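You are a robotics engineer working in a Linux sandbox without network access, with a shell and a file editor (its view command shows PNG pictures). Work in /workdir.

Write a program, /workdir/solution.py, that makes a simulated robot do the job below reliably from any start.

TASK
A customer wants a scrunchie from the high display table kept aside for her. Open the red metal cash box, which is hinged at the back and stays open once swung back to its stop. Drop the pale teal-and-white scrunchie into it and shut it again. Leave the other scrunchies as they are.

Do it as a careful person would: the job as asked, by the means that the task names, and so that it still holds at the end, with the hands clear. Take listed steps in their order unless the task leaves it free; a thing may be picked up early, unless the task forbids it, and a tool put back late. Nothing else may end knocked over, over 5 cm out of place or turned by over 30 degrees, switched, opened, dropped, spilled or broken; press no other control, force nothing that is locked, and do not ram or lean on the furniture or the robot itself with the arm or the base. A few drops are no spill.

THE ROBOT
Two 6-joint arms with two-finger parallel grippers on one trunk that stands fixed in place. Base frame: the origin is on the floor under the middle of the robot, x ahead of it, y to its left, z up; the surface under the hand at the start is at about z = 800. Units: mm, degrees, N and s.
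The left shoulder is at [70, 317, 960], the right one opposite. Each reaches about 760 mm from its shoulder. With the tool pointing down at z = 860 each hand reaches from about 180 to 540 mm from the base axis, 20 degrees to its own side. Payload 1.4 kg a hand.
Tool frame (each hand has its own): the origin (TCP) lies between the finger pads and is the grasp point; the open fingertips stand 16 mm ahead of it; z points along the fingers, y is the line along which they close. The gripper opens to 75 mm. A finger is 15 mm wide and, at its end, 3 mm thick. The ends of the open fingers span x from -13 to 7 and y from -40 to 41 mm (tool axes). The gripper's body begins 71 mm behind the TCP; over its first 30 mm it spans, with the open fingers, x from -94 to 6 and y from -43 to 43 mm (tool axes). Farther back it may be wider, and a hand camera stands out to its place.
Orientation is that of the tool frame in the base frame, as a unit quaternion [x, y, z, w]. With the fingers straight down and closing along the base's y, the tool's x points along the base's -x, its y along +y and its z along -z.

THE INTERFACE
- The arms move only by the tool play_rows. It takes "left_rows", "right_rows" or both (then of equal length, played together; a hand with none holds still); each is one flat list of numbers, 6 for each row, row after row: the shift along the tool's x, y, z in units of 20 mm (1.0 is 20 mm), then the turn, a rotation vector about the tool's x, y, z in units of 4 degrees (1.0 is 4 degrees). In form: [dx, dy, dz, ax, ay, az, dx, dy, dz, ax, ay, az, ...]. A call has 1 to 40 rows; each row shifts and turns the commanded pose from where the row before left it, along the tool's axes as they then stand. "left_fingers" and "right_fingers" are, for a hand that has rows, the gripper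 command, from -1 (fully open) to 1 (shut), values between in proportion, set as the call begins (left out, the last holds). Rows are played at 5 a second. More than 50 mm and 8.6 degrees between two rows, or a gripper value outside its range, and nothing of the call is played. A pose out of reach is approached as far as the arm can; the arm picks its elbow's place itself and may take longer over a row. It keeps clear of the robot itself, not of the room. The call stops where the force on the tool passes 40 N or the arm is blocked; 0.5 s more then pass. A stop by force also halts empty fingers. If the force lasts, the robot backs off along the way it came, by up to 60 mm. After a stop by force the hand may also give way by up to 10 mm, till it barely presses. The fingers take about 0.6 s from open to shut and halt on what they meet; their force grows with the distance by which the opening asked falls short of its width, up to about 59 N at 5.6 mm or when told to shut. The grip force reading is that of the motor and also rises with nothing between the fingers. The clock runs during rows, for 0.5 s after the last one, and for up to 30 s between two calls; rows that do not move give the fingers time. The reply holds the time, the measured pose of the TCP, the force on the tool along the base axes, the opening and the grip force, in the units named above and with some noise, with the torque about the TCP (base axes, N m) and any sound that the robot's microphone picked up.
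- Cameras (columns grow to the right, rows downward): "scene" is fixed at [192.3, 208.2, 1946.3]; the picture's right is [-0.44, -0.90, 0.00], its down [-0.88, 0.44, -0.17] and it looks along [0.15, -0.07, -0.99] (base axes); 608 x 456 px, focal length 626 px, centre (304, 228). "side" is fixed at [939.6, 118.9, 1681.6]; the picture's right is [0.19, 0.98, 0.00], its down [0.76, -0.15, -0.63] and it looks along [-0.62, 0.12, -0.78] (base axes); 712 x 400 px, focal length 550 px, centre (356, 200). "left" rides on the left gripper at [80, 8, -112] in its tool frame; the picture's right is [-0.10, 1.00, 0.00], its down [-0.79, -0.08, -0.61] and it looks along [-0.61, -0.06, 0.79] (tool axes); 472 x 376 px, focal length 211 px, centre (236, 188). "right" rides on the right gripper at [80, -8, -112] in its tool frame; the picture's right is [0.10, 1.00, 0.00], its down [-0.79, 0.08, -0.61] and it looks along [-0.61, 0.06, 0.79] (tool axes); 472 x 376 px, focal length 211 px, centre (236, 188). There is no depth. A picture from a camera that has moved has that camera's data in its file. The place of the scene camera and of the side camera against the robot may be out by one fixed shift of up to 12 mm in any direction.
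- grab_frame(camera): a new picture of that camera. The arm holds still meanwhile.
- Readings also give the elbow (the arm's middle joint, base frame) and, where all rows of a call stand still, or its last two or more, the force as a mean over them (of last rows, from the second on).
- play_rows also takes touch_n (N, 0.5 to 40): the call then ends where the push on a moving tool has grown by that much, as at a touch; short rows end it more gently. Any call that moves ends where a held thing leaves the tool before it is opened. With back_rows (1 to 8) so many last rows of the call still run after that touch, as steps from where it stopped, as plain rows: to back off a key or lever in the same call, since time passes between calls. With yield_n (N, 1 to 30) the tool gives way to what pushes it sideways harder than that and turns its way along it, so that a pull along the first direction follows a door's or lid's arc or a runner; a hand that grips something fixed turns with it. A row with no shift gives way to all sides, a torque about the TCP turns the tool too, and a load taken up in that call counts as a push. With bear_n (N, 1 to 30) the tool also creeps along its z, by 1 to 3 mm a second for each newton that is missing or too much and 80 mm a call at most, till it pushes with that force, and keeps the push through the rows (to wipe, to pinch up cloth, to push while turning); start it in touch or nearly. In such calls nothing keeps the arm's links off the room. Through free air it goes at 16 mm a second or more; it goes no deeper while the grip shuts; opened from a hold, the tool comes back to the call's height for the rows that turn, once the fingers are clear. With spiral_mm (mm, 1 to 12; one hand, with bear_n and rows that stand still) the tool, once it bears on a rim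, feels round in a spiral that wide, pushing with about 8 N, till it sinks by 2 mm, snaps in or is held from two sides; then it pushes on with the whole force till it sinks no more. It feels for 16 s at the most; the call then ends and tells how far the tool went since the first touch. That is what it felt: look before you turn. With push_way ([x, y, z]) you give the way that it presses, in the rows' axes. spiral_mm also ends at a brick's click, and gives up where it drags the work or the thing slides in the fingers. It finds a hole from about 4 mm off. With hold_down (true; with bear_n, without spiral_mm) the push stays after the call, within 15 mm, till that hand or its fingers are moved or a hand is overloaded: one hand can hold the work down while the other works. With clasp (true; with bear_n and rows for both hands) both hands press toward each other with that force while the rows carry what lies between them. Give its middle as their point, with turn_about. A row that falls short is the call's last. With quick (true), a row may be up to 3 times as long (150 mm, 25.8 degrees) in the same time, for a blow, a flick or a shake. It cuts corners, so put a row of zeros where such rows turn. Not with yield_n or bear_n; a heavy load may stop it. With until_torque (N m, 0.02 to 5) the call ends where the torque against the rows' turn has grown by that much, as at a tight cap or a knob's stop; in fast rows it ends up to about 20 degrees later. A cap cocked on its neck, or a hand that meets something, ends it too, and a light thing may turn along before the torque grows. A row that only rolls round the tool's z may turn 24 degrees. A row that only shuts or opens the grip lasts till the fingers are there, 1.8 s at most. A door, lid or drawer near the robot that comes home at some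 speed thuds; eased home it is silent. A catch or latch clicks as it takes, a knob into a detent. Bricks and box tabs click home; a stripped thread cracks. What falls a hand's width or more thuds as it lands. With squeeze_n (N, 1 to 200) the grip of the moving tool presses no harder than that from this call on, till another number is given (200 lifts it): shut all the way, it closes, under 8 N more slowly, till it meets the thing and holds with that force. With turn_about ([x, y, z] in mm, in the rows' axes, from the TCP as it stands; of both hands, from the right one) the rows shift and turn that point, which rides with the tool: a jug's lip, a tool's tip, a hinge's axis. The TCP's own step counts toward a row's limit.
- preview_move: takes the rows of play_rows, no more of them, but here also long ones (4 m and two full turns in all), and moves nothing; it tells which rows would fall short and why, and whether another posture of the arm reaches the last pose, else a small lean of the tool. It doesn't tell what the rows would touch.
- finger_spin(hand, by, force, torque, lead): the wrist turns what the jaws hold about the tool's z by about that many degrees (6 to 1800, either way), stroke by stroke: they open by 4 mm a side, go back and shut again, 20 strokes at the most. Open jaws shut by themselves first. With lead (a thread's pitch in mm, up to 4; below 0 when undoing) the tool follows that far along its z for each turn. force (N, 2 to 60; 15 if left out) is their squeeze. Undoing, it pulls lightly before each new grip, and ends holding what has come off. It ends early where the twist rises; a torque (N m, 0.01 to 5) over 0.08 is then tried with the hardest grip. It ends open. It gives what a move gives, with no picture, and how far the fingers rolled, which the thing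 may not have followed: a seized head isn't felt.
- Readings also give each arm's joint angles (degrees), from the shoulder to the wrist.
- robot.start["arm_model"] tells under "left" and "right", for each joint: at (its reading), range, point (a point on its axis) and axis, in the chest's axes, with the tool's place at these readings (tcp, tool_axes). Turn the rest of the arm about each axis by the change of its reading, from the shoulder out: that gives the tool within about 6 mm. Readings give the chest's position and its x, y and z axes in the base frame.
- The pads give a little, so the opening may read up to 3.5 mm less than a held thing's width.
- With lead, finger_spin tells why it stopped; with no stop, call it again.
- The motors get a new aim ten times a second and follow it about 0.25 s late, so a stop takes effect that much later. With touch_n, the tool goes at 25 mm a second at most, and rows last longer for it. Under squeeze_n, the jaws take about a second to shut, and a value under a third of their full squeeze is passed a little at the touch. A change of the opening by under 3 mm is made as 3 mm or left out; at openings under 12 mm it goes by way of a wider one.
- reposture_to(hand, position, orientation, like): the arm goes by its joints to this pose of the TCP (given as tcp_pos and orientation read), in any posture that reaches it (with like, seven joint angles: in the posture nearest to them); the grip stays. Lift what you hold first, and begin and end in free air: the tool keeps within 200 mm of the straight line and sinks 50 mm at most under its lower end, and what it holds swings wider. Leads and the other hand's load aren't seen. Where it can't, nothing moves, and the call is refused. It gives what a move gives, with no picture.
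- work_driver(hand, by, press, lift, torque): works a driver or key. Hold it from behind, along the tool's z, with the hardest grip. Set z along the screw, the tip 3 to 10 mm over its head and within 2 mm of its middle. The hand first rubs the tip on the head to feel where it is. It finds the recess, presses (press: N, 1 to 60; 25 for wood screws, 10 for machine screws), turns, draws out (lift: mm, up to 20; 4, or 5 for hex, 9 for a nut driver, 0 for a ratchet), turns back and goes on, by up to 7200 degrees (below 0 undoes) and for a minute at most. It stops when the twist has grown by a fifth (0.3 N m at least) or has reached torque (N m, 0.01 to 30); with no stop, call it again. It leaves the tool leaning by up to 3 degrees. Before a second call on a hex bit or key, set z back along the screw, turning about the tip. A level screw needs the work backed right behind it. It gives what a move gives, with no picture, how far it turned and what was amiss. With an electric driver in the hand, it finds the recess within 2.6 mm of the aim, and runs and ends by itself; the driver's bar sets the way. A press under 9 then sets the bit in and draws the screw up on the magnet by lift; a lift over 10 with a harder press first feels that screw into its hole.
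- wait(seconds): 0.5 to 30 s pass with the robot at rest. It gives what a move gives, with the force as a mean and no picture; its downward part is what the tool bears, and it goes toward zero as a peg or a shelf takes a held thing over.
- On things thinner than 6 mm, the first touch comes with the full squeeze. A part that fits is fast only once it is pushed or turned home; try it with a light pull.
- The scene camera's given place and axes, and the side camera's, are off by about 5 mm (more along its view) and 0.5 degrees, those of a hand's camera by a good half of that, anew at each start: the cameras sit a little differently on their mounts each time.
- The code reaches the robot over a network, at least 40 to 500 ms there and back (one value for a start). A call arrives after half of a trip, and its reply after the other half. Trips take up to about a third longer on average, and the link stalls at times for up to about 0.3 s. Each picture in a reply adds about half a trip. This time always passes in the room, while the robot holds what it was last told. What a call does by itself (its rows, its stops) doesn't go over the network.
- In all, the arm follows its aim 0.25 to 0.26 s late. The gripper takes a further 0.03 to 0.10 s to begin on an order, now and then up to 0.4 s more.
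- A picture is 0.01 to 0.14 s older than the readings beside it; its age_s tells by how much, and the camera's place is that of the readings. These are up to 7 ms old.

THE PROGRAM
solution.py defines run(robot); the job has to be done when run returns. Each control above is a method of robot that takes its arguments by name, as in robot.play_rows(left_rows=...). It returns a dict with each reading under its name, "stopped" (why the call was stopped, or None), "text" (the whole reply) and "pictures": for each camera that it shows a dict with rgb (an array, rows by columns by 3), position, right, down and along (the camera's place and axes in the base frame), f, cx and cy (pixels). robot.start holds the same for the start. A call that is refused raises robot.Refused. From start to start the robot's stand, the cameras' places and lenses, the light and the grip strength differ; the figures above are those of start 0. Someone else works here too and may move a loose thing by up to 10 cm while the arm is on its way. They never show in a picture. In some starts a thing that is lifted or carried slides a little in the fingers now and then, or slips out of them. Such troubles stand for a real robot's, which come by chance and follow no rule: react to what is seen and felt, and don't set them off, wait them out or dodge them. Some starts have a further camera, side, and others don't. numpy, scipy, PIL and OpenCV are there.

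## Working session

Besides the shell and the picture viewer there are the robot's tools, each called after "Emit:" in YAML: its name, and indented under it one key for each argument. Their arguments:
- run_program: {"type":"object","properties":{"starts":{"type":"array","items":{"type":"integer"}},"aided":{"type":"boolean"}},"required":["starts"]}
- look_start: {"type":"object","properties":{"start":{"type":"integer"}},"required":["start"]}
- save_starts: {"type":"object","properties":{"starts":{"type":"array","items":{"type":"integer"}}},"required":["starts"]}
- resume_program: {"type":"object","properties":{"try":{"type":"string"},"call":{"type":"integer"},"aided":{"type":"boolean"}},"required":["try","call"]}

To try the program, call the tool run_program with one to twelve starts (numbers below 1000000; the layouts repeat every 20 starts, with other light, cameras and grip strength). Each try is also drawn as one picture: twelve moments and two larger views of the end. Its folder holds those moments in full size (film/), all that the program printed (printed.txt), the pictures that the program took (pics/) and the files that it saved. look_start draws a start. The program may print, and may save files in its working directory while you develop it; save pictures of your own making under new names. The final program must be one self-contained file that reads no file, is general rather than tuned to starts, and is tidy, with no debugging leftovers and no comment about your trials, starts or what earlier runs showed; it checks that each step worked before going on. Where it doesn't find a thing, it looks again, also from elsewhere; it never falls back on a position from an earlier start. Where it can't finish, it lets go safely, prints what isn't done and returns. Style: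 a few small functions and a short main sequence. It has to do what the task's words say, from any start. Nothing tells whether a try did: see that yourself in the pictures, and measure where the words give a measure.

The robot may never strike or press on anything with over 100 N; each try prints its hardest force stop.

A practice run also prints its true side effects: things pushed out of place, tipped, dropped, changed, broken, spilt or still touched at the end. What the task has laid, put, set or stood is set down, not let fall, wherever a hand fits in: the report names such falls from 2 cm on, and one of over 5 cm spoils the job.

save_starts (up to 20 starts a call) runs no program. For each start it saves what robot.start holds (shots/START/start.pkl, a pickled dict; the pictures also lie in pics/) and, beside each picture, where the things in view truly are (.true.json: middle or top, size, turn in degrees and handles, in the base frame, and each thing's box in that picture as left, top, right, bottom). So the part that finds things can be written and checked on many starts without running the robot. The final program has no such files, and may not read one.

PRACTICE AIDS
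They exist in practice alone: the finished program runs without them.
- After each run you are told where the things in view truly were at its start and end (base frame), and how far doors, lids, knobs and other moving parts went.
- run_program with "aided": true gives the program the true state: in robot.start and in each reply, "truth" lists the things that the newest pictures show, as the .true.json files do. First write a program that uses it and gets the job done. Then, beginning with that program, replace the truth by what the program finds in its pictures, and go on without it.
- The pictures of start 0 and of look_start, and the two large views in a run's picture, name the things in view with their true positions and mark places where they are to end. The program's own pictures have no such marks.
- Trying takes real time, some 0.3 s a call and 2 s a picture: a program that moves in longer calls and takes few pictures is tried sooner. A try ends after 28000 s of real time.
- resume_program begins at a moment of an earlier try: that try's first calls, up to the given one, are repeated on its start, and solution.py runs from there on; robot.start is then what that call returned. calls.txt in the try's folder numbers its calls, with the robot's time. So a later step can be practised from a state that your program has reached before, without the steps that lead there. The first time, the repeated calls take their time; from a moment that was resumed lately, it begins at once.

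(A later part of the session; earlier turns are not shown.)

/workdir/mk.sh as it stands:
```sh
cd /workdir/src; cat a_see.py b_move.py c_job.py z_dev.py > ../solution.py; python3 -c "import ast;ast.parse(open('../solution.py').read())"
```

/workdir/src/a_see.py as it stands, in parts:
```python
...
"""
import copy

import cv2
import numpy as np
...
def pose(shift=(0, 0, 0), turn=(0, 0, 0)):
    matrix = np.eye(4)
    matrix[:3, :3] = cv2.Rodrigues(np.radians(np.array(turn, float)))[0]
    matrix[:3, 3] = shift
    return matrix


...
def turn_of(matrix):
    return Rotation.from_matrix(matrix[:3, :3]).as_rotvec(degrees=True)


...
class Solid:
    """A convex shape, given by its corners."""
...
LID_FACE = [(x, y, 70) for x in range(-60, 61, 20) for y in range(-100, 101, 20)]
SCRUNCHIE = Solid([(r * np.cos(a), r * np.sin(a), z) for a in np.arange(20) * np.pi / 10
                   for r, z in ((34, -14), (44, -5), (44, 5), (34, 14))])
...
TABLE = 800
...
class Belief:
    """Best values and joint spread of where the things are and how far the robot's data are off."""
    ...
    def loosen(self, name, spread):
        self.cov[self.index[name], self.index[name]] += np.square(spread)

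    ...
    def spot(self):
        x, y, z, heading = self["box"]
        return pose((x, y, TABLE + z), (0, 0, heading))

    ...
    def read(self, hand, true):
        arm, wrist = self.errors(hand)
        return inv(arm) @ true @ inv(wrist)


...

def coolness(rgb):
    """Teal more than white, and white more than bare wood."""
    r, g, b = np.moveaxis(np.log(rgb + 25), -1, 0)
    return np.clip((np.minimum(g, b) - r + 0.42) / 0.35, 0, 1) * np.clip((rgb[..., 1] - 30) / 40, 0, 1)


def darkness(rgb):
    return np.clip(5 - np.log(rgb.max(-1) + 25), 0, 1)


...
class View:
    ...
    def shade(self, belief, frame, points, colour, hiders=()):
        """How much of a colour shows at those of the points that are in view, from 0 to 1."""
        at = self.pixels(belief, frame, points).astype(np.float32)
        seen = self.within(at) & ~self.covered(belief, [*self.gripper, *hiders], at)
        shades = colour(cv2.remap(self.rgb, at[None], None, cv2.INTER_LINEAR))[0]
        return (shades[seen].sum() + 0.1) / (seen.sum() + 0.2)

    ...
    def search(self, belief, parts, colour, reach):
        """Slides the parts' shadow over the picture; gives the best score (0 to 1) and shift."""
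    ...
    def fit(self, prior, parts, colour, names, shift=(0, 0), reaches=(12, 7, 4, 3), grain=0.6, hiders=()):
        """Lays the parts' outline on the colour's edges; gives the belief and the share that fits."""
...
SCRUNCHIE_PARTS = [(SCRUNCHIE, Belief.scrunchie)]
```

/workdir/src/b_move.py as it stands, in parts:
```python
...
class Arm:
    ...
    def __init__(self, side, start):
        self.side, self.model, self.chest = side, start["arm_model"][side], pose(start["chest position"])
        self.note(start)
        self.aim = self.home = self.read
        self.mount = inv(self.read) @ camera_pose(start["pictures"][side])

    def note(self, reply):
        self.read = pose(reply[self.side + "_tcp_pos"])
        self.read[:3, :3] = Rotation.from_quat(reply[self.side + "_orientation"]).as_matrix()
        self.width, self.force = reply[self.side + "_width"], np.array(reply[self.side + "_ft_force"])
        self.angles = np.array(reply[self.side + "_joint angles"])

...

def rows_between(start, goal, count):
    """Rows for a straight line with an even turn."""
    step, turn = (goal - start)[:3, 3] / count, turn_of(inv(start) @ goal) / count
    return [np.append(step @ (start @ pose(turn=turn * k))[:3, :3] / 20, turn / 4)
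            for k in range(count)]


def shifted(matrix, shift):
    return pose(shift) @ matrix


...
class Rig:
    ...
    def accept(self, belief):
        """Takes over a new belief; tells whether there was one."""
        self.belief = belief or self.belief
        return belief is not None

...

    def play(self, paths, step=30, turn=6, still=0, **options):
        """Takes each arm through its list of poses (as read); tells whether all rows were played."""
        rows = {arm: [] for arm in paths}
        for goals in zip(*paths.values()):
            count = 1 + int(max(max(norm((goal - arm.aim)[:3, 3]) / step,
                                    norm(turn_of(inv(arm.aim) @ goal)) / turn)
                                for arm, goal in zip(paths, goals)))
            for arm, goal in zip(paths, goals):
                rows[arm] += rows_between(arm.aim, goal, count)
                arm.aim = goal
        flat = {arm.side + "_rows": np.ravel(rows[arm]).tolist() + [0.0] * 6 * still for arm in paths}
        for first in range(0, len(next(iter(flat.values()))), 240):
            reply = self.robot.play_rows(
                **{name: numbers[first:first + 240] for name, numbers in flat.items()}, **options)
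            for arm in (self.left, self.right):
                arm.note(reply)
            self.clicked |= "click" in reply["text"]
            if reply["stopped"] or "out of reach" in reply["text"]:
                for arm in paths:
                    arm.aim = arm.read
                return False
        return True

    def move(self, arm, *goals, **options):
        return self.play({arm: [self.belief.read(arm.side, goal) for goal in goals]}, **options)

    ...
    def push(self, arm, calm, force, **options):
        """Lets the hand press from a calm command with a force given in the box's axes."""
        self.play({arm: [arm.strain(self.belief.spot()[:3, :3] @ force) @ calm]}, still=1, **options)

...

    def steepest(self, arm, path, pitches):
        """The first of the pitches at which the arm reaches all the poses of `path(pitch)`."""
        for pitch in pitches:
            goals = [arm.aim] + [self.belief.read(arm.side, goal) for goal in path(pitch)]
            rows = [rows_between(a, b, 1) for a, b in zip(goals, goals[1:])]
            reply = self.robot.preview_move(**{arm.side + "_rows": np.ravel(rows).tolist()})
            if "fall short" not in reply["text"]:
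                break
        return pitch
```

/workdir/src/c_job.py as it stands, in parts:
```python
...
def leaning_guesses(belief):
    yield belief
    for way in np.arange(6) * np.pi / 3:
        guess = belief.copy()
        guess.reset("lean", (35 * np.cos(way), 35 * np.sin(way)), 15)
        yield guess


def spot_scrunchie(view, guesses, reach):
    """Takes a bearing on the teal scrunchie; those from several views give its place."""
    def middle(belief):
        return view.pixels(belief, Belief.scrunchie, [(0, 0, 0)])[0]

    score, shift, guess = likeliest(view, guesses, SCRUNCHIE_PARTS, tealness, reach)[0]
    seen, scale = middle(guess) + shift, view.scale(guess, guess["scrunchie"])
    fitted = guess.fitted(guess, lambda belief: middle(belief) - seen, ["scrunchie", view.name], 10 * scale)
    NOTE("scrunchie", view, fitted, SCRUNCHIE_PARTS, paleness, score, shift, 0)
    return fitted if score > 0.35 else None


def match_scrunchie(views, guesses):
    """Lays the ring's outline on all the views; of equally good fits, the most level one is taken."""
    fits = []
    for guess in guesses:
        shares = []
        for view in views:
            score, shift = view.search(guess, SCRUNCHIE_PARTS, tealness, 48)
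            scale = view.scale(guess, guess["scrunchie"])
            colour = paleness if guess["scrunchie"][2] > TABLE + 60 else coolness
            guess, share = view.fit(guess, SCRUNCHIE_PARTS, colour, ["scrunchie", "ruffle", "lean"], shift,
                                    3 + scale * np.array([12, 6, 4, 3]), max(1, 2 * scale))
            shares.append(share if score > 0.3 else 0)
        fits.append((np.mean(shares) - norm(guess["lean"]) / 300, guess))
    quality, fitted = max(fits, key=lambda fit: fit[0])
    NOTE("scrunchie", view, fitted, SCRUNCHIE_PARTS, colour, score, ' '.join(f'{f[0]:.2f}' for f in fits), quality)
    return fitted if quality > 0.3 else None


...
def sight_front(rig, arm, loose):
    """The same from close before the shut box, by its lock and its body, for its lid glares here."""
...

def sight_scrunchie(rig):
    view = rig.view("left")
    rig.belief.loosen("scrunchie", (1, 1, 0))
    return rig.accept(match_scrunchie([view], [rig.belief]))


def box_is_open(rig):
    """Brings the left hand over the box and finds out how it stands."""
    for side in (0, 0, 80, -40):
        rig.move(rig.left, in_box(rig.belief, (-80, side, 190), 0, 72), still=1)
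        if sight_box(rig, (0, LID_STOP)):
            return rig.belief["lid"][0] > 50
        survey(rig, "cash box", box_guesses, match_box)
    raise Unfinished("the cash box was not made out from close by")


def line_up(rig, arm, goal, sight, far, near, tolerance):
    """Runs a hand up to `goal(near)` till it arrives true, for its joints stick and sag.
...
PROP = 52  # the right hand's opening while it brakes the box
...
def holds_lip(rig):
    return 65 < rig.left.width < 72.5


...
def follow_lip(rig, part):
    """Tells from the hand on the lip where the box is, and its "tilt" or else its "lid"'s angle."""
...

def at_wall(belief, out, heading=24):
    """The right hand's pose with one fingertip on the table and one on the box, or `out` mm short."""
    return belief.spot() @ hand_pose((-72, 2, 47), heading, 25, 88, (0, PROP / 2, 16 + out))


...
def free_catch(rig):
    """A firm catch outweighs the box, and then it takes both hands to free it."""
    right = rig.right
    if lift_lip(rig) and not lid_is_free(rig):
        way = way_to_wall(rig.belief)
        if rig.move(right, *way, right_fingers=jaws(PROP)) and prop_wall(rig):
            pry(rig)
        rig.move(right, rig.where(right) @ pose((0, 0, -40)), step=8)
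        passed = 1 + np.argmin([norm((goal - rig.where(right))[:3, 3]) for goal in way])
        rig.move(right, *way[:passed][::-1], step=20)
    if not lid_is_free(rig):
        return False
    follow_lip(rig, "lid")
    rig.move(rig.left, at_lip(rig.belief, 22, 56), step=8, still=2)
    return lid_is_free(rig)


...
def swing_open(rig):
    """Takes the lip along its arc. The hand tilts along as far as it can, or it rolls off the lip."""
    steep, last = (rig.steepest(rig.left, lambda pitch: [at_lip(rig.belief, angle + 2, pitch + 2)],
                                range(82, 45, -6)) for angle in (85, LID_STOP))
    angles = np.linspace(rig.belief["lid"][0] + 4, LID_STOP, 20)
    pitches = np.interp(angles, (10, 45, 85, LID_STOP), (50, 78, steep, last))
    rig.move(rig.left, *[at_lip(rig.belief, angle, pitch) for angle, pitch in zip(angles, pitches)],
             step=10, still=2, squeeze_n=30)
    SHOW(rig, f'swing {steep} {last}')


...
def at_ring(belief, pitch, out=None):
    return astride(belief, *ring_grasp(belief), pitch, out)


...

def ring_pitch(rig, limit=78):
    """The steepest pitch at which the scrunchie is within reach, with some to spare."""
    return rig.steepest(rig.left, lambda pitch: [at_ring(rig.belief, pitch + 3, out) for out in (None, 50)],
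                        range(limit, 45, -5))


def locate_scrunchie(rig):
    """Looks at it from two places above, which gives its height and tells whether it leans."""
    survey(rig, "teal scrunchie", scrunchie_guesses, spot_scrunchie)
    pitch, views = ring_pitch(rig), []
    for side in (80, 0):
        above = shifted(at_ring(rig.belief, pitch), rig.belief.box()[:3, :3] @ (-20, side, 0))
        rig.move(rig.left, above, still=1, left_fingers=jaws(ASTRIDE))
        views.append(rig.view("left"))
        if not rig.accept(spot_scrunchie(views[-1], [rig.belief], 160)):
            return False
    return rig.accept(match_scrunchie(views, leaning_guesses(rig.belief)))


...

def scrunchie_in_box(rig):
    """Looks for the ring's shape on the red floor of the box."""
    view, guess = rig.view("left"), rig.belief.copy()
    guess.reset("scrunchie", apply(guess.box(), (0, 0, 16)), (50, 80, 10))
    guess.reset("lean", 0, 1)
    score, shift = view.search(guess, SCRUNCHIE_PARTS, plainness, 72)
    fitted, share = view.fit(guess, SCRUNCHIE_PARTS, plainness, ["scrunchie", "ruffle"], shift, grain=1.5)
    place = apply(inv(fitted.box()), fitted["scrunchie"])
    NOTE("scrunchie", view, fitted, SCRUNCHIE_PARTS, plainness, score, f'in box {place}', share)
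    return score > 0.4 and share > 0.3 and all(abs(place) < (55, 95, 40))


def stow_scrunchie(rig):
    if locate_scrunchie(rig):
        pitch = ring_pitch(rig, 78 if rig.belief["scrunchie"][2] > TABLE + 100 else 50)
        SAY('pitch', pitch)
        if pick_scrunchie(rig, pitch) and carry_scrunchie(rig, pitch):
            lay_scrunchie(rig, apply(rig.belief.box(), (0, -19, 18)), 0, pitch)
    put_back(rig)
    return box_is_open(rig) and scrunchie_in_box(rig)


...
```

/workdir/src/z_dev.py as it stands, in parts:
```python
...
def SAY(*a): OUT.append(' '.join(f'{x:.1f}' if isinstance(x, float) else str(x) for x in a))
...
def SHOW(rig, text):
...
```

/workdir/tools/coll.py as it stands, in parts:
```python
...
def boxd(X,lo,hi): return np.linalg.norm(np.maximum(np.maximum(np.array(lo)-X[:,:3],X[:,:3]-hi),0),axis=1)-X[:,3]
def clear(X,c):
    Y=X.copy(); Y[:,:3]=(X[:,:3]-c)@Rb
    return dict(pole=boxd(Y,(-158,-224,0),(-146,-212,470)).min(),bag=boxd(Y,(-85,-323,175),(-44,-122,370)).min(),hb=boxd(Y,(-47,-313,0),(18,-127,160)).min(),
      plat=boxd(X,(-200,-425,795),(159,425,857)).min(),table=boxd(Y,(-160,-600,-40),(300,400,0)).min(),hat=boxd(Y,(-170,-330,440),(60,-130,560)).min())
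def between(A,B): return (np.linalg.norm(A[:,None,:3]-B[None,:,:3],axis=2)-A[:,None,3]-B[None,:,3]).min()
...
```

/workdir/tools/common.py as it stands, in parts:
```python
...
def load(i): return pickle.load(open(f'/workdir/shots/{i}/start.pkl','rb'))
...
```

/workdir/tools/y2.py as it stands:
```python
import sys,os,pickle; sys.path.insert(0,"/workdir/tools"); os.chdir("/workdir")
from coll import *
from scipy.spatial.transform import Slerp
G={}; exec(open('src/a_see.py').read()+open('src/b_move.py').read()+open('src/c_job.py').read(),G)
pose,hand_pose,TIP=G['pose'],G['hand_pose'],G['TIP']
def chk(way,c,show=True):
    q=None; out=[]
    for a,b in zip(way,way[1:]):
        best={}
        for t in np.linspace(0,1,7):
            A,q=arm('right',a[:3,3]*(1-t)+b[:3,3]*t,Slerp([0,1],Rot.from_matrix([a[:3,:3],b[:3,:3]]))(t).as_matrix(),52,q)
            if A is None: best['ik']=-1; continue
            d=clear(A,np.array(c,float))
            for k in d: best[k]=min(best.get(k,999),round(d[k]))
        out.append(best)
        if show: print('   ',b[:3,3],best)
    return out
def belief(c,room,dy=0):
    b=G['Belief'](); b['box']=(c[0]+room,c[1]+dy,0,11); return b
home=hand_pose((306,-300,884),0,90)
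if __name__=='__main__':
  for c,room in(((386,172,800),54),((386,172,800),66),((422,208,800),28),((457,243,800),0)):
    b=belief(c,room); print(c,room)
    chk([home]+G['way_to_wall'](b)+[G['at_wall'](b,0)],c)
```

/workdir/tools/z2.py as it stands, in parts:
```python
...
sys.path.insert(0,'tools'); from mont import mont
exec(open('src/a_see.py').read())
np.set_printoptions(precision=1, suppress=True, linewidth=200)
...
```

```bash
cd /workdir && cat > tools/y7.py <<'E'
from y5 import *
for c,room,dy in [((386,172,800),54,0),((386,172,800),66,0),((422,208,800),18,0),((422,208,800),28,0),((457,243,800),0,0)]:
  b=belief(c,room,dy); b['tilt']=11; g=G['at_lip'](b,0); LA=arm('left',g[:3,3],g[:3,:3],68)[0]
  for hd,p in((24,25),(24,28),(24,31),(20,25),(20,28)):
    o=[]
    for out in(50,0):
        g=b.spot()@hand_pose((-72,2,47),hd,p,88,(0,26,16+out)); A,q=arm('right',g[:3,3],g[:3,:3],52); d=clear(A,np.array(c,float))
        o+=[{k:round(d[k]) for k in('pole','bag','hb','plat')},round(between(A,LA))]
    print(c[0],room,hd,p,*o)
E
cd tools; python3 y7.py
```

```text
386 54 24 25 {'pole': 47, 'bag': 41, 'hb': 33, 'plat': 21} 37 {'pole': 21, 'bag': 43, 'hb': 5, 'plat': 34} 17
386 54 24 28 {'pole': 43, 'bag': 36, 'hb': 29, 'plat': 30} 34 {'pole': 20, 'bag': 39, 'hb': 4, 'plat': 37} 15
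386 54 24 31 {'pole': 39, 'bag': 30, 'hb': 25, 'plat': 40} 31 {'pole': 19, 'bag': 34, 'hb': 3, 'plat': 42} 13
386 54 20 25 {'pole': 58, 'bag': 42, 'hb': 42, 'plat': 20} 39 {'pole': 33, 'bag': 55, 'hb': 13, 'plat': 33} 19
386 54 20 28 {'pole': 54, 'bag': 36, 'hb': 37, 'plat': 30} 36 {'pole': 32, 'bag': 51, 'hb': 12, 'plat': 37} 17
386 66 24 25 {'pole': 37, 'bag': 41, 'hb': 21, 'plat': 26} 37 {'pole': 12, 'bag': 31, 'hb': -3, 'plat': 45} 17
386 66 24 28 {'pole': 33, 'bag': 36, 'hb': 17, 'plat': 35} 34 {'pole': 12, 'bag': 26, 'hb': -2, 'plat': 48} 15
386 66 24 31 {'pole': 28, 'bag': 30, 'hb': 13, 'plat': 45} 31 {'pole': 12, 'bag': 22, 'hb': -3, 'plat': 52} 13
386 66 20 25 {'pole': 48, 'bag': 41, 'hb': 30, 'plat': 25} 39 {'pole': 25, 'bag': 42, 'hb': 3, 'plat': 45} 19
386 66 20 28 {'pole': 44, 'bag': 36, 'hb': 26, 'plat': 34} 36 {'pole': 24, 'bag': 38, 'hb': 2, 'plat': 48} 17
422 18 24 25 {'pole': 59, 'bag': 52, 'hb': 69, 'plat': 21} 37 {'pole': 51, 'bag': 64, 'hb': 33, 'plat': 34} 17
422 18 24 28 {'pole': 59, 'bag': 45, 'hb': 64, 'plat': 30} 34 {'pole': 49, 'bag': 61, 'hb': 31, 'plat': 37} 15
422 18 24 31 {'pole': 59, 'bag': 38, 'hb': 60, 'plat': 40} 31 {'pole': 47, 'bag': 59, 'hb': 30, 'plat': 42} 13
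422 18 20 25 {'pole': 68, 'bag': 58, 'hb': 77, 'plat': 20} 39 {'pole': 63, 'bag': 64, 'hb': 40, 'plat': 33} 19
422 18 20 28 {'pole': 68, 'bag': 51, 'hb': 73, 'plat': 30} 36 {'pole': 61, 'bag': 62, 'hb': 38, 'plat': 37} 17
422 28 24 25 {'pole': 57, 'bag': 47, 'hb': 59, 'plat': 25} 37 {'pole': 43, 'bag': 64, 'hb': 24, 'plat': 43} 17
422 28 24 28 {'pole': 57, 'bag': 40, 'hb': 54, 'plat': 34} 34 {'pole': 41, 'bag': 61, 'hb': 23, 'plat': 46} 15
422 28 24 31 {'pole': 58, 'bag': 33, 'hb': 50, 'plat': 44} 31 {'pole': 39, 'bag': 58, 'hb': 22, 'plat': 51} 13
422 28 20 25 {'pole': 65, 'bag': 51, 'hb': 67, 'plat': 24} 39 {'pole': 55, 'bag': 64, 'hb': 31, 'plat': 43} 19
422 28 20 28 {'pole': 65, 'bag': 44, 'hb': 63, 'plat': 33} 36 {'pole': 53, 'bag': 61, 'hb': 29, 'plat': 46} 17
457 0 24 25 {'pole': 65, 'bag': 64, 'hb': 86, 'plat': 29} 37 {'pole': 68, 'bag': 65, 'hb': 50, 'plat': 50} 17
457 0 24 28 {'pole': 65, 'bag': 57, 'hb': 82, 'plat': 38} 34 {'pole': 66, 'bag': 62, 'hb': 48, 'plat': 53} 15
457 0 24 31 {'pole': 65, 'bag': 51, 'hb': 78, 'plat': 47} 31 {'pole': 64, 'bag': 60, 'hb': 46, 'plat': 57} 13
457 0 20 25 {'pole': 76, 'bag': 71, 'hb': 95, 'plat': 27} 39 {'pole': 80, 'bag': 67, 'hb': 58, 'plat': 50} 19
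457 0 20 28 {'pole': 76, 'bag': 64, 'hb': 91, 'plat': 37} 36 {'pole': 78, 'bag': 64, 'hb': 55, 'plat': 53} 17
```

```bash
cd /workdir && cat > tools/y8.py <<'E'
from y5 import *
import glob
def cloud(h,r):
    return arm(h,np.array(r[h+'_tcp_pos']),Rot.from_quat(r[h+'_orientation']).as_matrix(),r[h+'_width'],np.array(r[h+'_joint angles'])[[0,1,3,4,5,6]])[0]
for d in sorted(glob.glob('runs/05[0-6]_*')):
    try: L=pickle.load(open(d+'/log.pkl','rb'))
    except: continue
    rows=[]
    for k,r in enumerate(L):
        if 'right_tcp_pos' in r and r['right_tcp_pos'][1]>60 and r['right_tcp_pos'][2]<880 and 'time' in r:
            A,B=cloud('right',r),cloud('left',r)
            if A is None or B is None: continue
            pl=boxd(A,(-200,-425,795),(159,425,857)).min(); tr=(np.linalg.norm(A[:,:2],axis=1)-A[:,3]).min()
            o='right hand out of reach' in r['text']
            rows.append((k,round(between(A,B)),round(pl),round(tr),o,np.array(r['right_tcp_pos']),np.array(r['right_joint angles'])))
    if rows:
        print(d[5:],'min between',min(x[1] for x in rows),'plat',min(x[2] for x in rows),'trunk',min(x[3] for x in rows),'elbow',max(x[6][3] for x in rows))
        for x in rows:
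            if x[4]: print('     OOR',x)
E
cd tools; python3 y8.py
```

```text
050_start10 min between 6 plat 4 trunk 96 elbow 129.1
     OOR (23, 49, 4, 122, True, array([306., 183., 841.]), array([ 68.,  41.,   0., 122., -46., 120., 101.]))
     OOR (25, 56, 6, 100, True, array([284., 173., 848.]), array([ 70.,  39.,   0., 127., -51., 122., 100.]))
050_start11 min between 1 plat 19 trunk 109 elbow 133.6
050_start13 min between 9 plat 9 trunk 119 elbow 133.7
050_start14 min between 44 plat 30 trunk 100 elbow 131.9
050_start8 min between 5 plat 21 trunk 114 elbow 133.0
050_start9 min between 5 plat 17 trunk 116 elbow 138.9
051_start16 min between 6 plat 16 trunk 111 elbow 131.9
051_start17 min between -2 plat 27 trunk 115 elbow 133.6
051_start18 min between 13 plat 20 trunk 121 elbow 134.7
051_start19 min between 3 plat 18 trunk 113 elbow 131.3
051_start20 min between 2 plat 10 trunk 116 elbow 139.2
051_start21 min between 4 plat 26 trunk 130 elbow 122.1
051_start22 min between 3 plat 16 trunk 112 elbow 133.2
051_start24 min between 5 plat 25 trunk 127 elbow 124.7
052_start16 min between 4 plat 21 trunk 109 elbow 131.7
052_start20 min between 1 plat 8 trunk 116 elbow 138.9
052_start25 min between 8 plat 15 trunk 116 elbow 133.3
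052_start26 min between 7 plat 14 trunk 113 elbow 139.9
052_start27 min between 6 plat 30 trunk 125 elbow 124.2
052_start31 min between 4 plat 20 trunk 112 elbow 132.9
052_start32 min between -1 plat 21 trunk 125 elbow 124.1
053_start16 min between 7 plat 8 trunk 101 elbow 134.3
     OOR (34, 27, 8, 125, True, array([310., 184., 844.]), array([ 67.,  42.,   0., 122., -50., 119., 102.]))
     OOR (35, 27, 8, 125, True, array([310., 184., 844.]), array([ 67.,  42.,   0., 122., -50., 119., 102.]))
     OOR (36, 26, 8, 125, True, array([310., 184., 844.]), array([ 67.,  42.,   0., 122., -50., 119., 102.]))
053_start31 min between 3 plat 24 trunk 108 elbow 132.8
053_start33 min between 12 plat 14 trunk 112 elbow 133.5
053_start34 min between 6 plat 30 trunk 127 elbow 122.6
053_start36 min between 1 plat 13 trunk 110 elbow 132.9
055_start42 min between 4 plat 26 trunk 116 elbow 132.0
055_start44 min between 6 plat 21 trunk 123 elbow 124.9
055_start45 min between 5 plat 29 trunk 118 elbow 131.6
055_start46 min between 5 plat 24 trunk 121 elbow 137.6
055_start47 min between 6 plat 24 trunk 122 elbow 125.3
055_start48 min between 11 plat 19 trunk 119 elbow 131.1
056_start0 min between 2 plat 24 trunk 121 elbow 137.8
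056_start1 min between 4 plat 32 trunk 131 elbow 122.8
056_start2 min between 4 plat 15 trunk 118 elbow 131.6
056_start3 min between -4 plat 32 trunk 124 elbow 138.3
056_start4 min between 4 plat 26 trunk 126 elbow 123.8
056_start42 min between 5 plat 18 trunk 119 elbow 131.9
056_start47 min between 6 plat 25 trunk 122 elbow 125.0
056_start5 min between 7 plat 22 trunk 118 elbow 131.8
```

```bash
cd /workdir && python3 - <<'E'
import re
def sub(f,a,b,n=1):
    s=open(f).read(); assert s.count(a)>=1,(f,a); assert n is None or s.count(a)==n,(f,a,s.count(a)); open(f,'w').write(s.replace(a,b))
A,B,C='src/a_see.py','src/b_move.py','src/c_job.py'
sub(A,"import copy\n","import copy\nimport re\n")
s=open(A).read(); i=s.index('def coolness'); j=s.index('def darkness'); open(A,'w').write(s[:i]+s[j:])
sub(A,"SCRUNCHIE = Solid(","""BOX_FLOOR = [(x, y, 20) for x in range(-64, 65, 4) for y in range(-104, 105, 4)]
BOX_RIM = [(x, y, 52) for x in range(-82, 80, 4) for y in range(-118, 119, 4) if x == -82 or abs(y) == 118]
SCRUNCHIE = Solid(""")
s=open(B).read()
i=s.index('def rows_between'); j=s.index('def shifted')
s=s[:i]+'''def poses_between(start, goal, count):
    """The steps of a straight line with an even turn."""
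    step, turn = (goal - start)[:3, 3] / count, turn_of(inv(start) @ goal) / count
    return [pose(step * k) @ start @ pose(turn=turn * k) for k in range(1, count + 1)]


def rows_along(poses):
    steps = [inv(before) @ after for before, after in zip(poses, poses[1:])]
    return np.ravel([(step[:3, 3] / 20, turn_of(step) / 4) for step in steps]).round(7).tolist()


'''+s[j:]
i=s.index('    def play('); j=s.index('    def move(')
s=s[:i]+'''    def send(self, lines, **options):
        """Plays each arm's line of poses in one call; tells whether it ran to its end."""
        rows = {arm.side + "_rows": rows_along(line) for arm, line in lines.items()}
        reply = self.robot.play_rows(**rows, **options)
        self.clicked |= "click" in reply["text"]
        short = re.search(r"out of reach.*?row (\\d+)", reply["text"])
        for arm, line in lines.items():
            arm.aim = line[int(short[1]) if short else -1]
        for arm in (self.left, self.right):
            arm.note(reply)
            if reply["stopped"] or arm.side + " hand out of reach" in reply["text"]:
                arm.aim, arm.adrift = arm.read, True
        return not (reply["stopped"] or short)

    def play(self, paths, step=30, turn=6, still=0, **options):
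        """Takes each arm through its list of poses (as read); tells whether all rows were played."""
        lines = {arm: [arm.aim] for arm in paths}
        for goals in zip(*paths.values()):
            gaps = [inv(line[-1]) @ goal for line, goal in zip(lines.values(), goals)]
            count = 1 + int(max(max(norm(gap[:3, 3]) / step, norm(turn_of(gap)) / turn) for gap in gaps))
            for line, goal in zip(lines.values(), goals):
                line += poses_between(line[-1], goal, count)
        for line in lines.values():
            line += line[-1:] * still
        return all(self.send({arm: lines[arm][first:first + 41] for arm in lines}, **options)
                   for first in range(0, len(line) - 1, 40))

    def restate(self, arm):
        """Sets the command outright, as it is known only roughly after a call was cut short."""
        if arm.adrift:
            before = arm.read
            turn = Rotation.from_matrix(arm.aim[:3, :3]).as_quat()
            try:
                arm.note(self.robot.reposture_to(hand=arm.side, position=arm.aim[:3, 3].tolist(),
                                                 orientation=turn.tolist(), like=arm.angles.tolist()))
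                arm.adrift = False
            except self.robot.Refused as reason:
                print("The command stays as it is:", reason)
            SAY('restate', arm.side, (arm.read - before)[:3, 3], turn_of(inv(before) @ arm.read))

'''+s[j:]
s=s.replace('''        self.aim = self.home = self.read
''','''        self.aim, self.adrift = self.read, False
''')
s=s.replace('''            rows = [rows_between(a, b, 1) for a, b in zip(goals, goals[1:])]
            reply = self.robot.preview_move(**{arm.side + "_rows": np.ravel(rows).tolist()})
            if "fall short" not in reply["text"]:''','''            if "fall short" not in self.robot.preview_move(**{arm.side + "_rows": rows_along(goals)})["text"]:''')
s=s.replace('def steepest','def pitch_for')
open(B,'w').write(s)
sub(C,'steepest(','pitch_for(',None)
sub(C,'''            colour = paleness if guess["scrunchie"][2] > TABLE + 60 else coolness
            guess, share = view.fit(guess, SCRUNCHIE_PARTS, colour,''','''            guess, share = view.fit(guess, SCRUNCHIE_PARTS, paleness,''')
sub(C,'fitted, SCRUNCHIE_PARTS, colour, score','fitted, SCRUNCHIE_PARTS, paleness, score')
sub(C,'''def sight_scrunchie(rig):
    view = rig.view("left")
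    rig.belief.loosen("scrunchie", (1, 1, 0))
    return rig.accept(match_scrunchie([view], [rig.belief]))
''','''def on_display(belief):
    """Whether the scrunchie lies up on the tray; down on the pale table its outline is no use."""
    return belief["scrunchie"][2] > TABLE + 100


def sight_scrunchie(rig):
    view, belief = rig.view("left"), rig.belief
    belief.loosen("scrunchie", (1, 1, 0) if on_display(belief) else (5, 5, 0))
    return rig.accept(match_scrunchie([view], [belief]) if on_display(belief)
                      else spot_scrunchie(view, [belief], 48))
''')
sub(C,'''0, 72), still=1)
        if sight_box''','''0, 72), still=1)
        rig.restate(rig.left)
        if sight_box''')
s=open(C).read()
i=s.index('def at_wall'); j=s.index('def pry')
s=s[:i]+'''def at_wall(belief, out, pitch=25):
    """The right hand's pose with one fingertip on the table and one on the box, or `out` mm short."""
    return belief.spot() @ hand_pose((-72, 2, 47), 24, pitch, 88, (0, PROP / 2, 16 + out))


def way_to_wall(belief):
    """The right hand's way there, close to the trunk and clear of the displays."""
    return [hand_pose((220, -280, 1000), 20, 75), hand_pose((150, -120, 1020), 50, 56, -10),
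            hand_pose((185, 40, 980), 52, 58), at_wall(belief, 75, 27)]


def prop_wall(rig):
    """Sets the right hand against the box's front, under the lip."""
    def goal(out):
        return at_wall(rig.belief, out, pitch)

    def lowest(pitch):
        return [shifted(at_wall(rig.belief, out, pitch), (0, 0, -8)) for out in (50, 0)]

    def sight():
        return sight_front(rig, right, 0)

    right = rig.right
    follow_lip(rig, "tilt")
    if not sight():
        return False
    pitch = rig.pitch_for(right, lowest, (25, 27, 29, 31))
    lead = line_up(rig, right, goal, sight, 50, 22, (10, 5, 3))
    if lead is None or not rig.move(right, shifted(goal(0), lead - (0, 0, 6)), step=5, still=1):
        return False
    rig.push(right, right.aim, (5, 0, -4), step=8)
    SHOW(rig, f'stem3 {pitch}')
    return holds_lip(rig)


'''+s[j:]
s=s.replace('''        rig.move(right, *way[:passed][::-1], step=20)
''','''        rig.move(right, *way[:passed][::-1], step=20)
        rig.restate(right)
''')
i=s.index('def ring_pitch'); j=s.index('def locate_scrunchie')
s=s[:i]+'''def ring_pitch(rig):
    """A pitch that reaches the scrunchie: steep on the tray, flat on the table under the tray's rim."""
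    def path(pitch):
        return [at_ring(rig.belief, pitch + 3, out) for out in (None, 50, 0)]

    return rig.pitch_for(rig.left, path, range(78, 45, -5) if on_display(rig.belief) else range(50, 80, 5))


'''+s[j:]
s=s.replace('''    return rig.accept(match_scrunchie(views, leaning_guesses(rig.belief)))''','''    return not on_display(rig.belief) or rig.accept(match_scrunchie(views, leaning_guesses(rig.belief)))''')
i=s.index('def scrunchie_in_box'); j=s.index('def stow_scrunchie')
s=s[:i]+'''def scrunchie_in_box(rig):
    """Tells whether teal shows on the floor of the box and none across its rim."""
    view = rig.view("left")
    floor, rim = (view.shade(rig.belief, Belief.box, part, tealness) for part in (BOX_FLOOR, BOX_RIM))
    SAY('in box', f'{floor:.3f} {rim:.3f}')
    return floor > 0.02 > rim


'''+s[j:]
s=s.replace('''ring_pitch(rig, 78 if rig.belief["scrunchie"][2] > TABLE + 100 else 50)''','ring_pitch(rig)')
open(C,'w').write(s)
E
grep -n "home\|rows_between\|coolness" src/a_see.py src/b_move.py src/c_job.py src/z_dev.py; cp src/x_exp.py src/x_probe.py; sh mk.sh; python3 -m pyflakes solution.py 2>&1 | head
```

```text
python3.13: No module named pyflakes
```

Emit:
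run_program:
  starts: [0,3,46,16,36,10]
  aided: true

```text
start 0: the program ran to its end; ended at 201 s after 127 calls; force stops 1, the hardest at 40 N; side effects: none; picture: runs/058_start0/film.png
truly, at the start (base frame, mm): scrunchie middle [426.0, 403.0, 971.0], turned -10.0 degrees; cash box middle [386.0, 172.0, 826.0], turned -79.0 degrees; zip pouch middle [432.0, -236.0, 857.0], turned 100.0 degrees; shoe riser middle [444.0, -478.0, 828.0], turned 100.0 degrees; sneaker middle [445.0, -483.0, 904.0], turned 94.0 degrees; scrunchie middle [387.0, 432.0, 943.0], turned -110.0 degrees; scrunchie middle [418.0, 531.0, 943.0], turned -160.0 degrees; quilted handbag middle [414.0, -46.0, 880.0], turned 100.0 degrees; woven shoulder bag middle [365.0, -59.0, 1072.0], turned 100.0 degrees; pedestal tray middle [451.0, 463.0, 873.0], turned 100.0 degrees; scrunchie middle [456.0, 492.0, 971.0], turned -60.0 degrees; visor middle [618.0, -192.0, 836.0], turned 96.0 degrees; sneaker middle [585.0, -471.0, 848.0], turned 92.0 degrees; sweater on a hanger middle [85.0, 871.0, 941.0], turned 86.0 degrees; sweater on a hanger middle [40.0, 875.0, 941.0], turned 86.0 degrees; scrunchie middle [488.0, 398.0, 943.0], turned 100.0 degrees
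truly, at the end (base frame, mm): scrunchie middle [389.0, 185.0, 817.0], turned -9.0 degrees; cash box middle [385.0, 173.0, 826.0], turned -79.0 degrees; scrunchie middle [387.0, 432.0, 943.0], turned -110.0 degrees; scrunchie middle [418.0, 531.0, 943.0], turned -160.0 degrees; scrunchie middle [456.0, 492.0, 971.0], turned -60.0 degrees; woven shoulder bag middle [365.0, -59.0, 1072.0], turned 100.0 degrees; zip pouch middle [432.0, -236.0, 857.0], turned 100.0 degrees; pedestal tray middle [451.0, 463.0, 873.0], turned 100.0 degrees; scrunchie middle [488.0, 399.0, 943.0], turned 100.0 degrees; scrunchie middle [514.0, 495.0, 943.0], turned 150.0 degrees; quilted handbag middle [414.0, -46.0, 880.0], turned 100.0 degrees; sneaker middle [445.0, -483.0, 904.0], turned 94.0 degrees; shoe riser middle [444.0, -478.0, 828.0], turned 100.0 degrees; cash box lid middle [383.0, 173.0, 876.0], turned to -0.0 degrees (shut 0.0, open 105.0); trucker cap middle [414.0, -24.0, 1292.0], turned 110.0 degrees; sweater on a hanger middle [85.0, 871.0, 941.0], turned 86.0 degrees
truly, parts that move: cash box lid turns from 0 (shut) to 105 (open) degrees: -0 at the start, -0 to 105 on the way, -0 at the end
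Done.

start 3: the program ran to its end; ended at 190 s after 107 calls; force stops 0; side effects: none; picture: runs/058_start3/film.png
truly, at the start (base frame, mm): scrunchie middle [426.0, 403.0, 971.0], turned -10.0 degrees; cash box middle [386.0, 172.0, 826.0], turned -79.0 degrees; zip pouch middle [432.0, -236.0, 857.0], turned 100.0 degrees; shoe riser middle [444.0, -478.0, 828.0], turned 100.0 degrees; sneaker middle [445.0, -483.0, 904.0], turned 94.0 degrees; scrunchie middle [387.0, 432.0, 943.0], turned -110.0 degrees; scrunchie middle [418.0, 531.0, 943.0], turned -160.0 degrees; quilted handbag middle [414.0, -46.0, 880.0], turned 100.0 degrees; woven shoulder bag middle [365.0, -59.0, 1072.0], turned 100.0 degrees; pedestal tray middle [451.0, 463.0, 873.0], turned 100.0 degrees; scrunchie middle [456.0, 492.0, 971.0], turned -60.0 degrees; visor middle [618.0, -192.0, 836.0], turned 96.0 degrees; sneaker middle [585.0, -471.0, 848.0], turned 92.0 degrees; scrunchie middle [488.0, 398.0, 943.0], turned 100.0 degrees; scrunchie middle [514.0, 495.0, 943.0], turned 150.0 degrees; sweater on a hanger middle [85.0, 871.0, 941.0], turned 86.0 degrees
truly, at the end (base frame, mm): scrunchie middle [385.0, 174.0, 817.0], turned -16.0 degrees; cash box middle [382.0, 171.0, 826.0], turned -78.0 degrees; scrunchie middle [386.0, 435.0, 943.0], turned -110.0 degrees; scrunchie middle [418.0, 531.0, 943.0], turned -160.0 degrees; scrunchie middle [456.0, 494.0, 971.0], turned -60.0 degrees; woven shoulder bag middle [365.0, -59.0, 1072.0], turned 100.0 degrees; zip pouch middle [432.0, -236.0, 857.0], turned 100.0 degrees; pedestal tray middle [451.0, 463.0, 873.0], turned 100.0 degrees; scrunchie middle [489.0, 398.0, 943.0], turned 100.0 degrees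; scrunchie middle [514.0, 495.0, 943.0], turned 150.0 degrees; quilted handbag middle [414.0, -49.0, 880.0], turned 101.0 degrees; sneaker middle [445.0, -483.0, 904.0], turned 94.0 degrees; shoe riser middle [444.0, -478.0, 828.0], turned 100.0 degrees; cash box lid middle [380.0, 171.0, 876.0], turned to -0.0 degrees (shut 0.0, open 105.0); trucker cap middle [414.0, -24.0, 1292.0], turned 110.0 degrees; visor middle [618.0, -192.0, 836.0], turned 96.0 degrees
truly, parts that move: cash box lid turns from 0 (shut) to 105 (open) degrees: -0 at the start, -0 to 105 on the way, -0 at the end
Done.

start 46: the program ran to its end; ended at 205 s after 120 calls; force stops 0; side effects: none; picture: runs/058_start46/film.png
truly, at the start (base frame, mm): scrunchie middle [426.0, 403.0, 971.0], turned -10.0 degrees; cash box middle [386.0, 172.0, 826.0], turned -79.0 degrees; zip pouch middle [432.0, -236.0, 857.0], turned 100.0 degrees; shoe riser middle [444.0, -478.0, 828.0], turned 100.0 degrees; sneaker middle [445.0, -483.0, 904.0], turned 94.0 degrees; scrunchie middle [387.0, 432.0, 943.0], turned -110.0 degrees; scrunchie middle [418.0, 531.0, 943.0], turned -160.0 degrees; quilted handbag middle [414.0, -46.0, 880.0], turned 100.0 degrees; woven shoulder bag middle [365.0, -59.0, 1072.0], turned 100.0 degrees; pedestal tray middle [451.0, 463.0, 873.0], turned 100.0 degrees; scrunchie middle [456.0, 492.0, 971.0], turned -60.0 degrees; visor middle [618.0, -192.0, 836.0], turned 96.0 degrees; sneaker middle [585.0, -471.0, 848.0], turned 92.0 degrees; sweater on a hanger middle [85.0, 871.0, 941.0], turned 86.0 degrees; scrunchie middle [488.0, 398.0, 943.0], turned 100.0 degrees; scrunchie middle [514.0, 495.0, 943.0], turned 150.0 degrees
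truly, at the end (base frame, mm): scrunchie middle [398.0, 185.0, 817.0], turned -11.0 degrees; cash box middle [394.0, 176.0, 826.0], turned -78.0 degrees; scrunchie middle [387.0, 432.0, 943.0], turned -110.0 degrees; scrunchie middle [418.0, 531.0, 943.0], turned -160.0 degrees; scrunchie middle [456.0, 492.0, 971.0], turned -60.0 degrees; woven shoulder bag middle [365.0, -59.0, 1072.0], turned 100.0 degrees; zip pouch middle [432.0, -236.0, 857.0], turned 100.0 degrees; pedestal tray middle [451.0, 463.0, 873.0], turned 100.0 degrees; scrunchie middle [488.0, 398.0, 943.0], turned 100.0 degrees; scrunchie middle [514.0, 495.0, 943.0], turned 150.0 degrees; quilted handbag middle [414.0, -46.0, 880.0], turned 100.0 degrees; sneaker middle [445.0, -483.0, 904.0], turned 94.0 degrees; shoe riser middle [444.0, -478.0, 828.0], turned 100.0 degrees; cash box lid middle [391.0, 176.0, 876.0], turned to -0.0 degrees (shut 0.0, open 105.0); trucker cap middle [414.0, -24.0, 1292.0], turned 110.0 degrees; visor middle [618.0, -192.0, 836.0], turned 96.0 degrees
truly, parts that move: cash box lid turns from 0 (shut) to 105 (open) degrees: -0 at the start, -0 to 105 on the way, -0 at the end
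Done.

start 16: the program ran to its end; ended at 217 s after 109 calls; force stops 0; side effects: none; picture: runs/058_start16/film.png
truly, at the start (base frame, mm): scrunchie middle [461.0, 438.0, 971.0], turned -10.0 degrees; cash box middle [422.0, 208.0, 826.0], turned -79.0 degrees; zip pouch middle [467.0, -201.0, 857.0], turned 100.0 degrees; shoe riser middle [479.0, -443.0, 828.0], turned 100.0 degrees; sneaker middle [480.0, -448.0, 904.0], turned 94.0 degrees; scrunchie middle [423.0, 467.0, 943.0], turned -110.0 degrees; scrunchie middle [454.0, 566.0, 943.0], turned -160.0 degrees; quilted handbag middle [449.0, -10.0, 880.0], turned 100.0 degrees; woven shoulder bag middle [401.0, -24.0, 1072.0], turned 100.0 degrees; pedestal tray middle [486.0, 498.0, 873.0], turned 100.0 degrees; sneaker middle [620.0, -436.0, 848.0], turned 92.0 degrees; scrunchie middle [491.0, 528.0, 971.0], turned -60.0 degrees; sweater on a hanger middle [121.0, 907.0, 941.0], turned 86.0 degrees; visor middle [654.0, -157.0, 836.0], turned 96.0 degrees; sweater on a hanger middle [75.0, 910.0, 941.0], turned 86.0 degrees; scrunchie middle [523.0, 434.0, 943.0], turned 100.0 degrees
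truly, at the end (base frame, mm): scrunchie middle [431.0, 219.0, 817.0], turned -9.0 degrees; cash box middle [432.0, 208.0, 827.0], turned -78.0 degrees; scrunchie middle [422.0, 467.0, 943.0], turned -110.0 degrees; scrunchie middle [454.0, 566.0, 943.0], turned -160.0 degrees; scrunchie middle [491.0, 528.0, 971.0], turned -60.0 degrees; zip pouch middle [467.0, -201.0, 857.0], turned 100.0 degrees; pedestal tray middle [486.0, 498.0, 873.0], turned 100.0 degrees; woven shoulder bag middle [401.0, -24.0, 1072.0], turned 100.0 degrees; sneaker middle [480.0, -448.0, 904.0], turned 94.0 degrees; scrunchie middle [523.0, 434.0, 943.0], turned 100.0 degrees; shoe riser middle [479.0, -443.0, 828.0], turned 100.0 degrees; scrunchie middle [550.0, 530.0, 943.0], turned 150.0 degrees; quilted handbag middle [450.0, -12.0, 880.0], turned 100.0 degrees; cash box lid middle [430.0, 208.0, 876.0], turned to -0.0 degrees (shut 0.0, open 105.0)
truly, parts that move: cash box lid turns from 0 (shut) to 105 (open) degrees: -0 at the start, -0 to 105 on the way, -0 at the end
Done.

start 36: the program ran to its end; ended at 214 s after 126 calls; force stops 1, the hardest at 40 N; side effects: none; picture: runs/058_start36/film.png
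truly, at the start (base frame, mm): scrunchie middle [461.0, 438.0, 971.0], turned -10.0 degrees; cash box middle [422.0, 208.0, 826.0], turned -79.0 degrees; zip pouch middle [467.0, -201.0, 857.0], turned 100.0 degrees; shoe riser middle [479.0, -443.0, 828.0], turned 100.0 degrees; sneaker middle [480.0, -448.0, 904.0], turned 94.0 degrees; scrunchie middle [423.0, 467.0, 943.0], turned -110.0 degrees; scrunchie middle [454.0, 566.0, 943.0], turned -160.0 degrees; quilted handbag middle [449.0, -10.0, 880.0], turned 100.0 degrees; woven shoulder bag middle [401.0, -24.0, 1072.0], turned 100.0 degrees; pedestal tray middle [486.0, 498.0, 873.0], turned 100.0 degrees; sneaker middle [620.0, -436.0, 848.0], turned 92.0 degrees; scrunchie middle [491.0, 528.0, 971.0], turned -60.0 degrees; sweater on a hanger middle [121.0, 907.0, 941.0], turned 86.0 degrees; visor middle [654.0, -157.0, 836.0], turned 96.0 degrees; sweater on a hanger middle [75.0, 910.0, 941.0], turned 86.0 degrees; scrunchie middle [523.0, 434.0, 943.0], turned 100.0 degrees
truly, at the end (base frame, mm): scrunchie middle [421.0, 215.0, 817.0], turned -10.0 degrees; cash box middle [419.0, 205.0, 826.0], turned -77.0 degrees; scrunchie middle [423.0, 467.0, 943.0], turned -110.0 degrees; scrunchie middle [454.0, 566.0, 943.0], turned -160.0 degrees; scrunchie middle [491.0, 528.0, 971.0], turned -60.0 degrees; zip pouch middle [467.0, -201.0, 857.0], turned 100.0 degrees; pedestal tray middle [486.0, 498.0, 873.0], turned 100.0 degrees; woven shoulder bag middle [401.0, -24.0, 1072.0], turned 100.0 degrees; scrunchie middle [523.0, 434.0, 943.0], turned 100.0 degrees; sneaker middle [480.0, -448.0, 904.0], turned 94.0 degrees; shoe riser middle [479.0, -443.0, 828.0], turned 100.0 degrees; scrunchie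 middle [550.0, 530.0, 943.0], turned 150.0 degrees; cash box lid middle [417.0, 204.0, 876.0], turned to -0.0 degrees (shut 0.0, open 105.0); quilted handbag middle [450.0, -13.0, 880.0], turned 100.0 degrees
truly, parts that move: cash box lid turns from 0 (shut) to 105 (open) degrees: -0 at the start, -0 to 105 on the way, -0 at the end
Done.

start 10: the program ran to its end; ended at 153 s after 92 calls; force stops 0; side effects: none; picture: runs/058_start10/film.png
truly, at the start (base frame, mm): scrunchie middle [497.0, 473.0, 971.0], turned -10.0 degrees; cash box middle [457.0, 243.0, 826.0], turned -79.0 degrees; shoe riser middle [515.0, -407.0, 828.0], turned 100.0 degrees; sneaker middle [516.0, -412.0, 904.0], turned 94.0 degrees; zip pouch middle [503.0, -165.0, 857.0], turned 100.0 degrees; sneaker middle [656.0, -400.0, 848.0], turned 92.0 degrees; scrunchie middle [458.0, 502.0, 943.0], turned -110.0 degrees; scrunchie middle [489.0, 601.0, 943.0], turned -160.0 degrees; sweater on a hanger middle [156.0, 942.0, 941.0], turned 86.0 degrees; sweater on a hanger middle [111.0, 945.0, 941.0], turned 86.0 degrees; quilted handbag middle [484.0, 25.0, 880.0], turned 100.0 degrees; visor middle [689.0, -121.0, 836.0], turned 96.0 degrees; pedestal tray middle [521.0, 534.0, 873.0], turned 100.0 degrees; woven shoulder bag middle [436.0, 11.0, 1072.0], turned 100.0 degrees; sweater on a hanger middle [65.0, 949.0, 941.0], turned 86.0 degrees; scrunchie middle [526.0, 563.0, 971.0], turned -60.0 degrees
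truly, at the end (base frame, mm): scrunchie middle [458.0, 250.0, 817.0], turned -8.0 degrees; cash box middle [456.0, 243.0, 827.0], turned -79.0 degrees; shoe riser middle [515.0, -407.0, 828.0], turned 100.0 degrees; sneaker middle [516.0, -412.0, 904.0], turned 94.0 degrees; zip pouch middle [503.0, -165.0, 857.0], turned 100.0 degrees; scrunchie middle [458.0, 502.0, 943.0], turned -110.0 degrees; sneaker middle [656.0, -400.0, 848.0], turned 92.0 degrees; scrunchie middle [489.0, 601.0, 943.0], turned -160.0 degrees; quilted handbag middle [484.0, 25.0, 880.0], turned 100.0 degrees; scrunchie middle [526.0, 563.0, 971.0], turned -60.0 degrees; visor middle [689.0, -121.0, 836.0], turned 96.0 degrees; woven shoulder bag middle [436.0, 11.0, 1072.0], turned 100.0 degrees; pedestal tray middle [521.0, 534.0, 873.0], turned 100.0 degrees; scrunchie middle [559.0, 469.0, 943.0], turned 100.0 degrees; cash box lid middle [454.0, 243.0, 876.0], turned to -0.0 degrees (shut 0.0, open 105.0); scrunchie middle [585.0, 565.0, 943.0], turned 150.0 degrees
truly, parts that move: cash box lid turns from 0 (shut) to 105 (open) degrees: -0 at the start, -0 to 105 on the way, -0 at the end
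Done.
```

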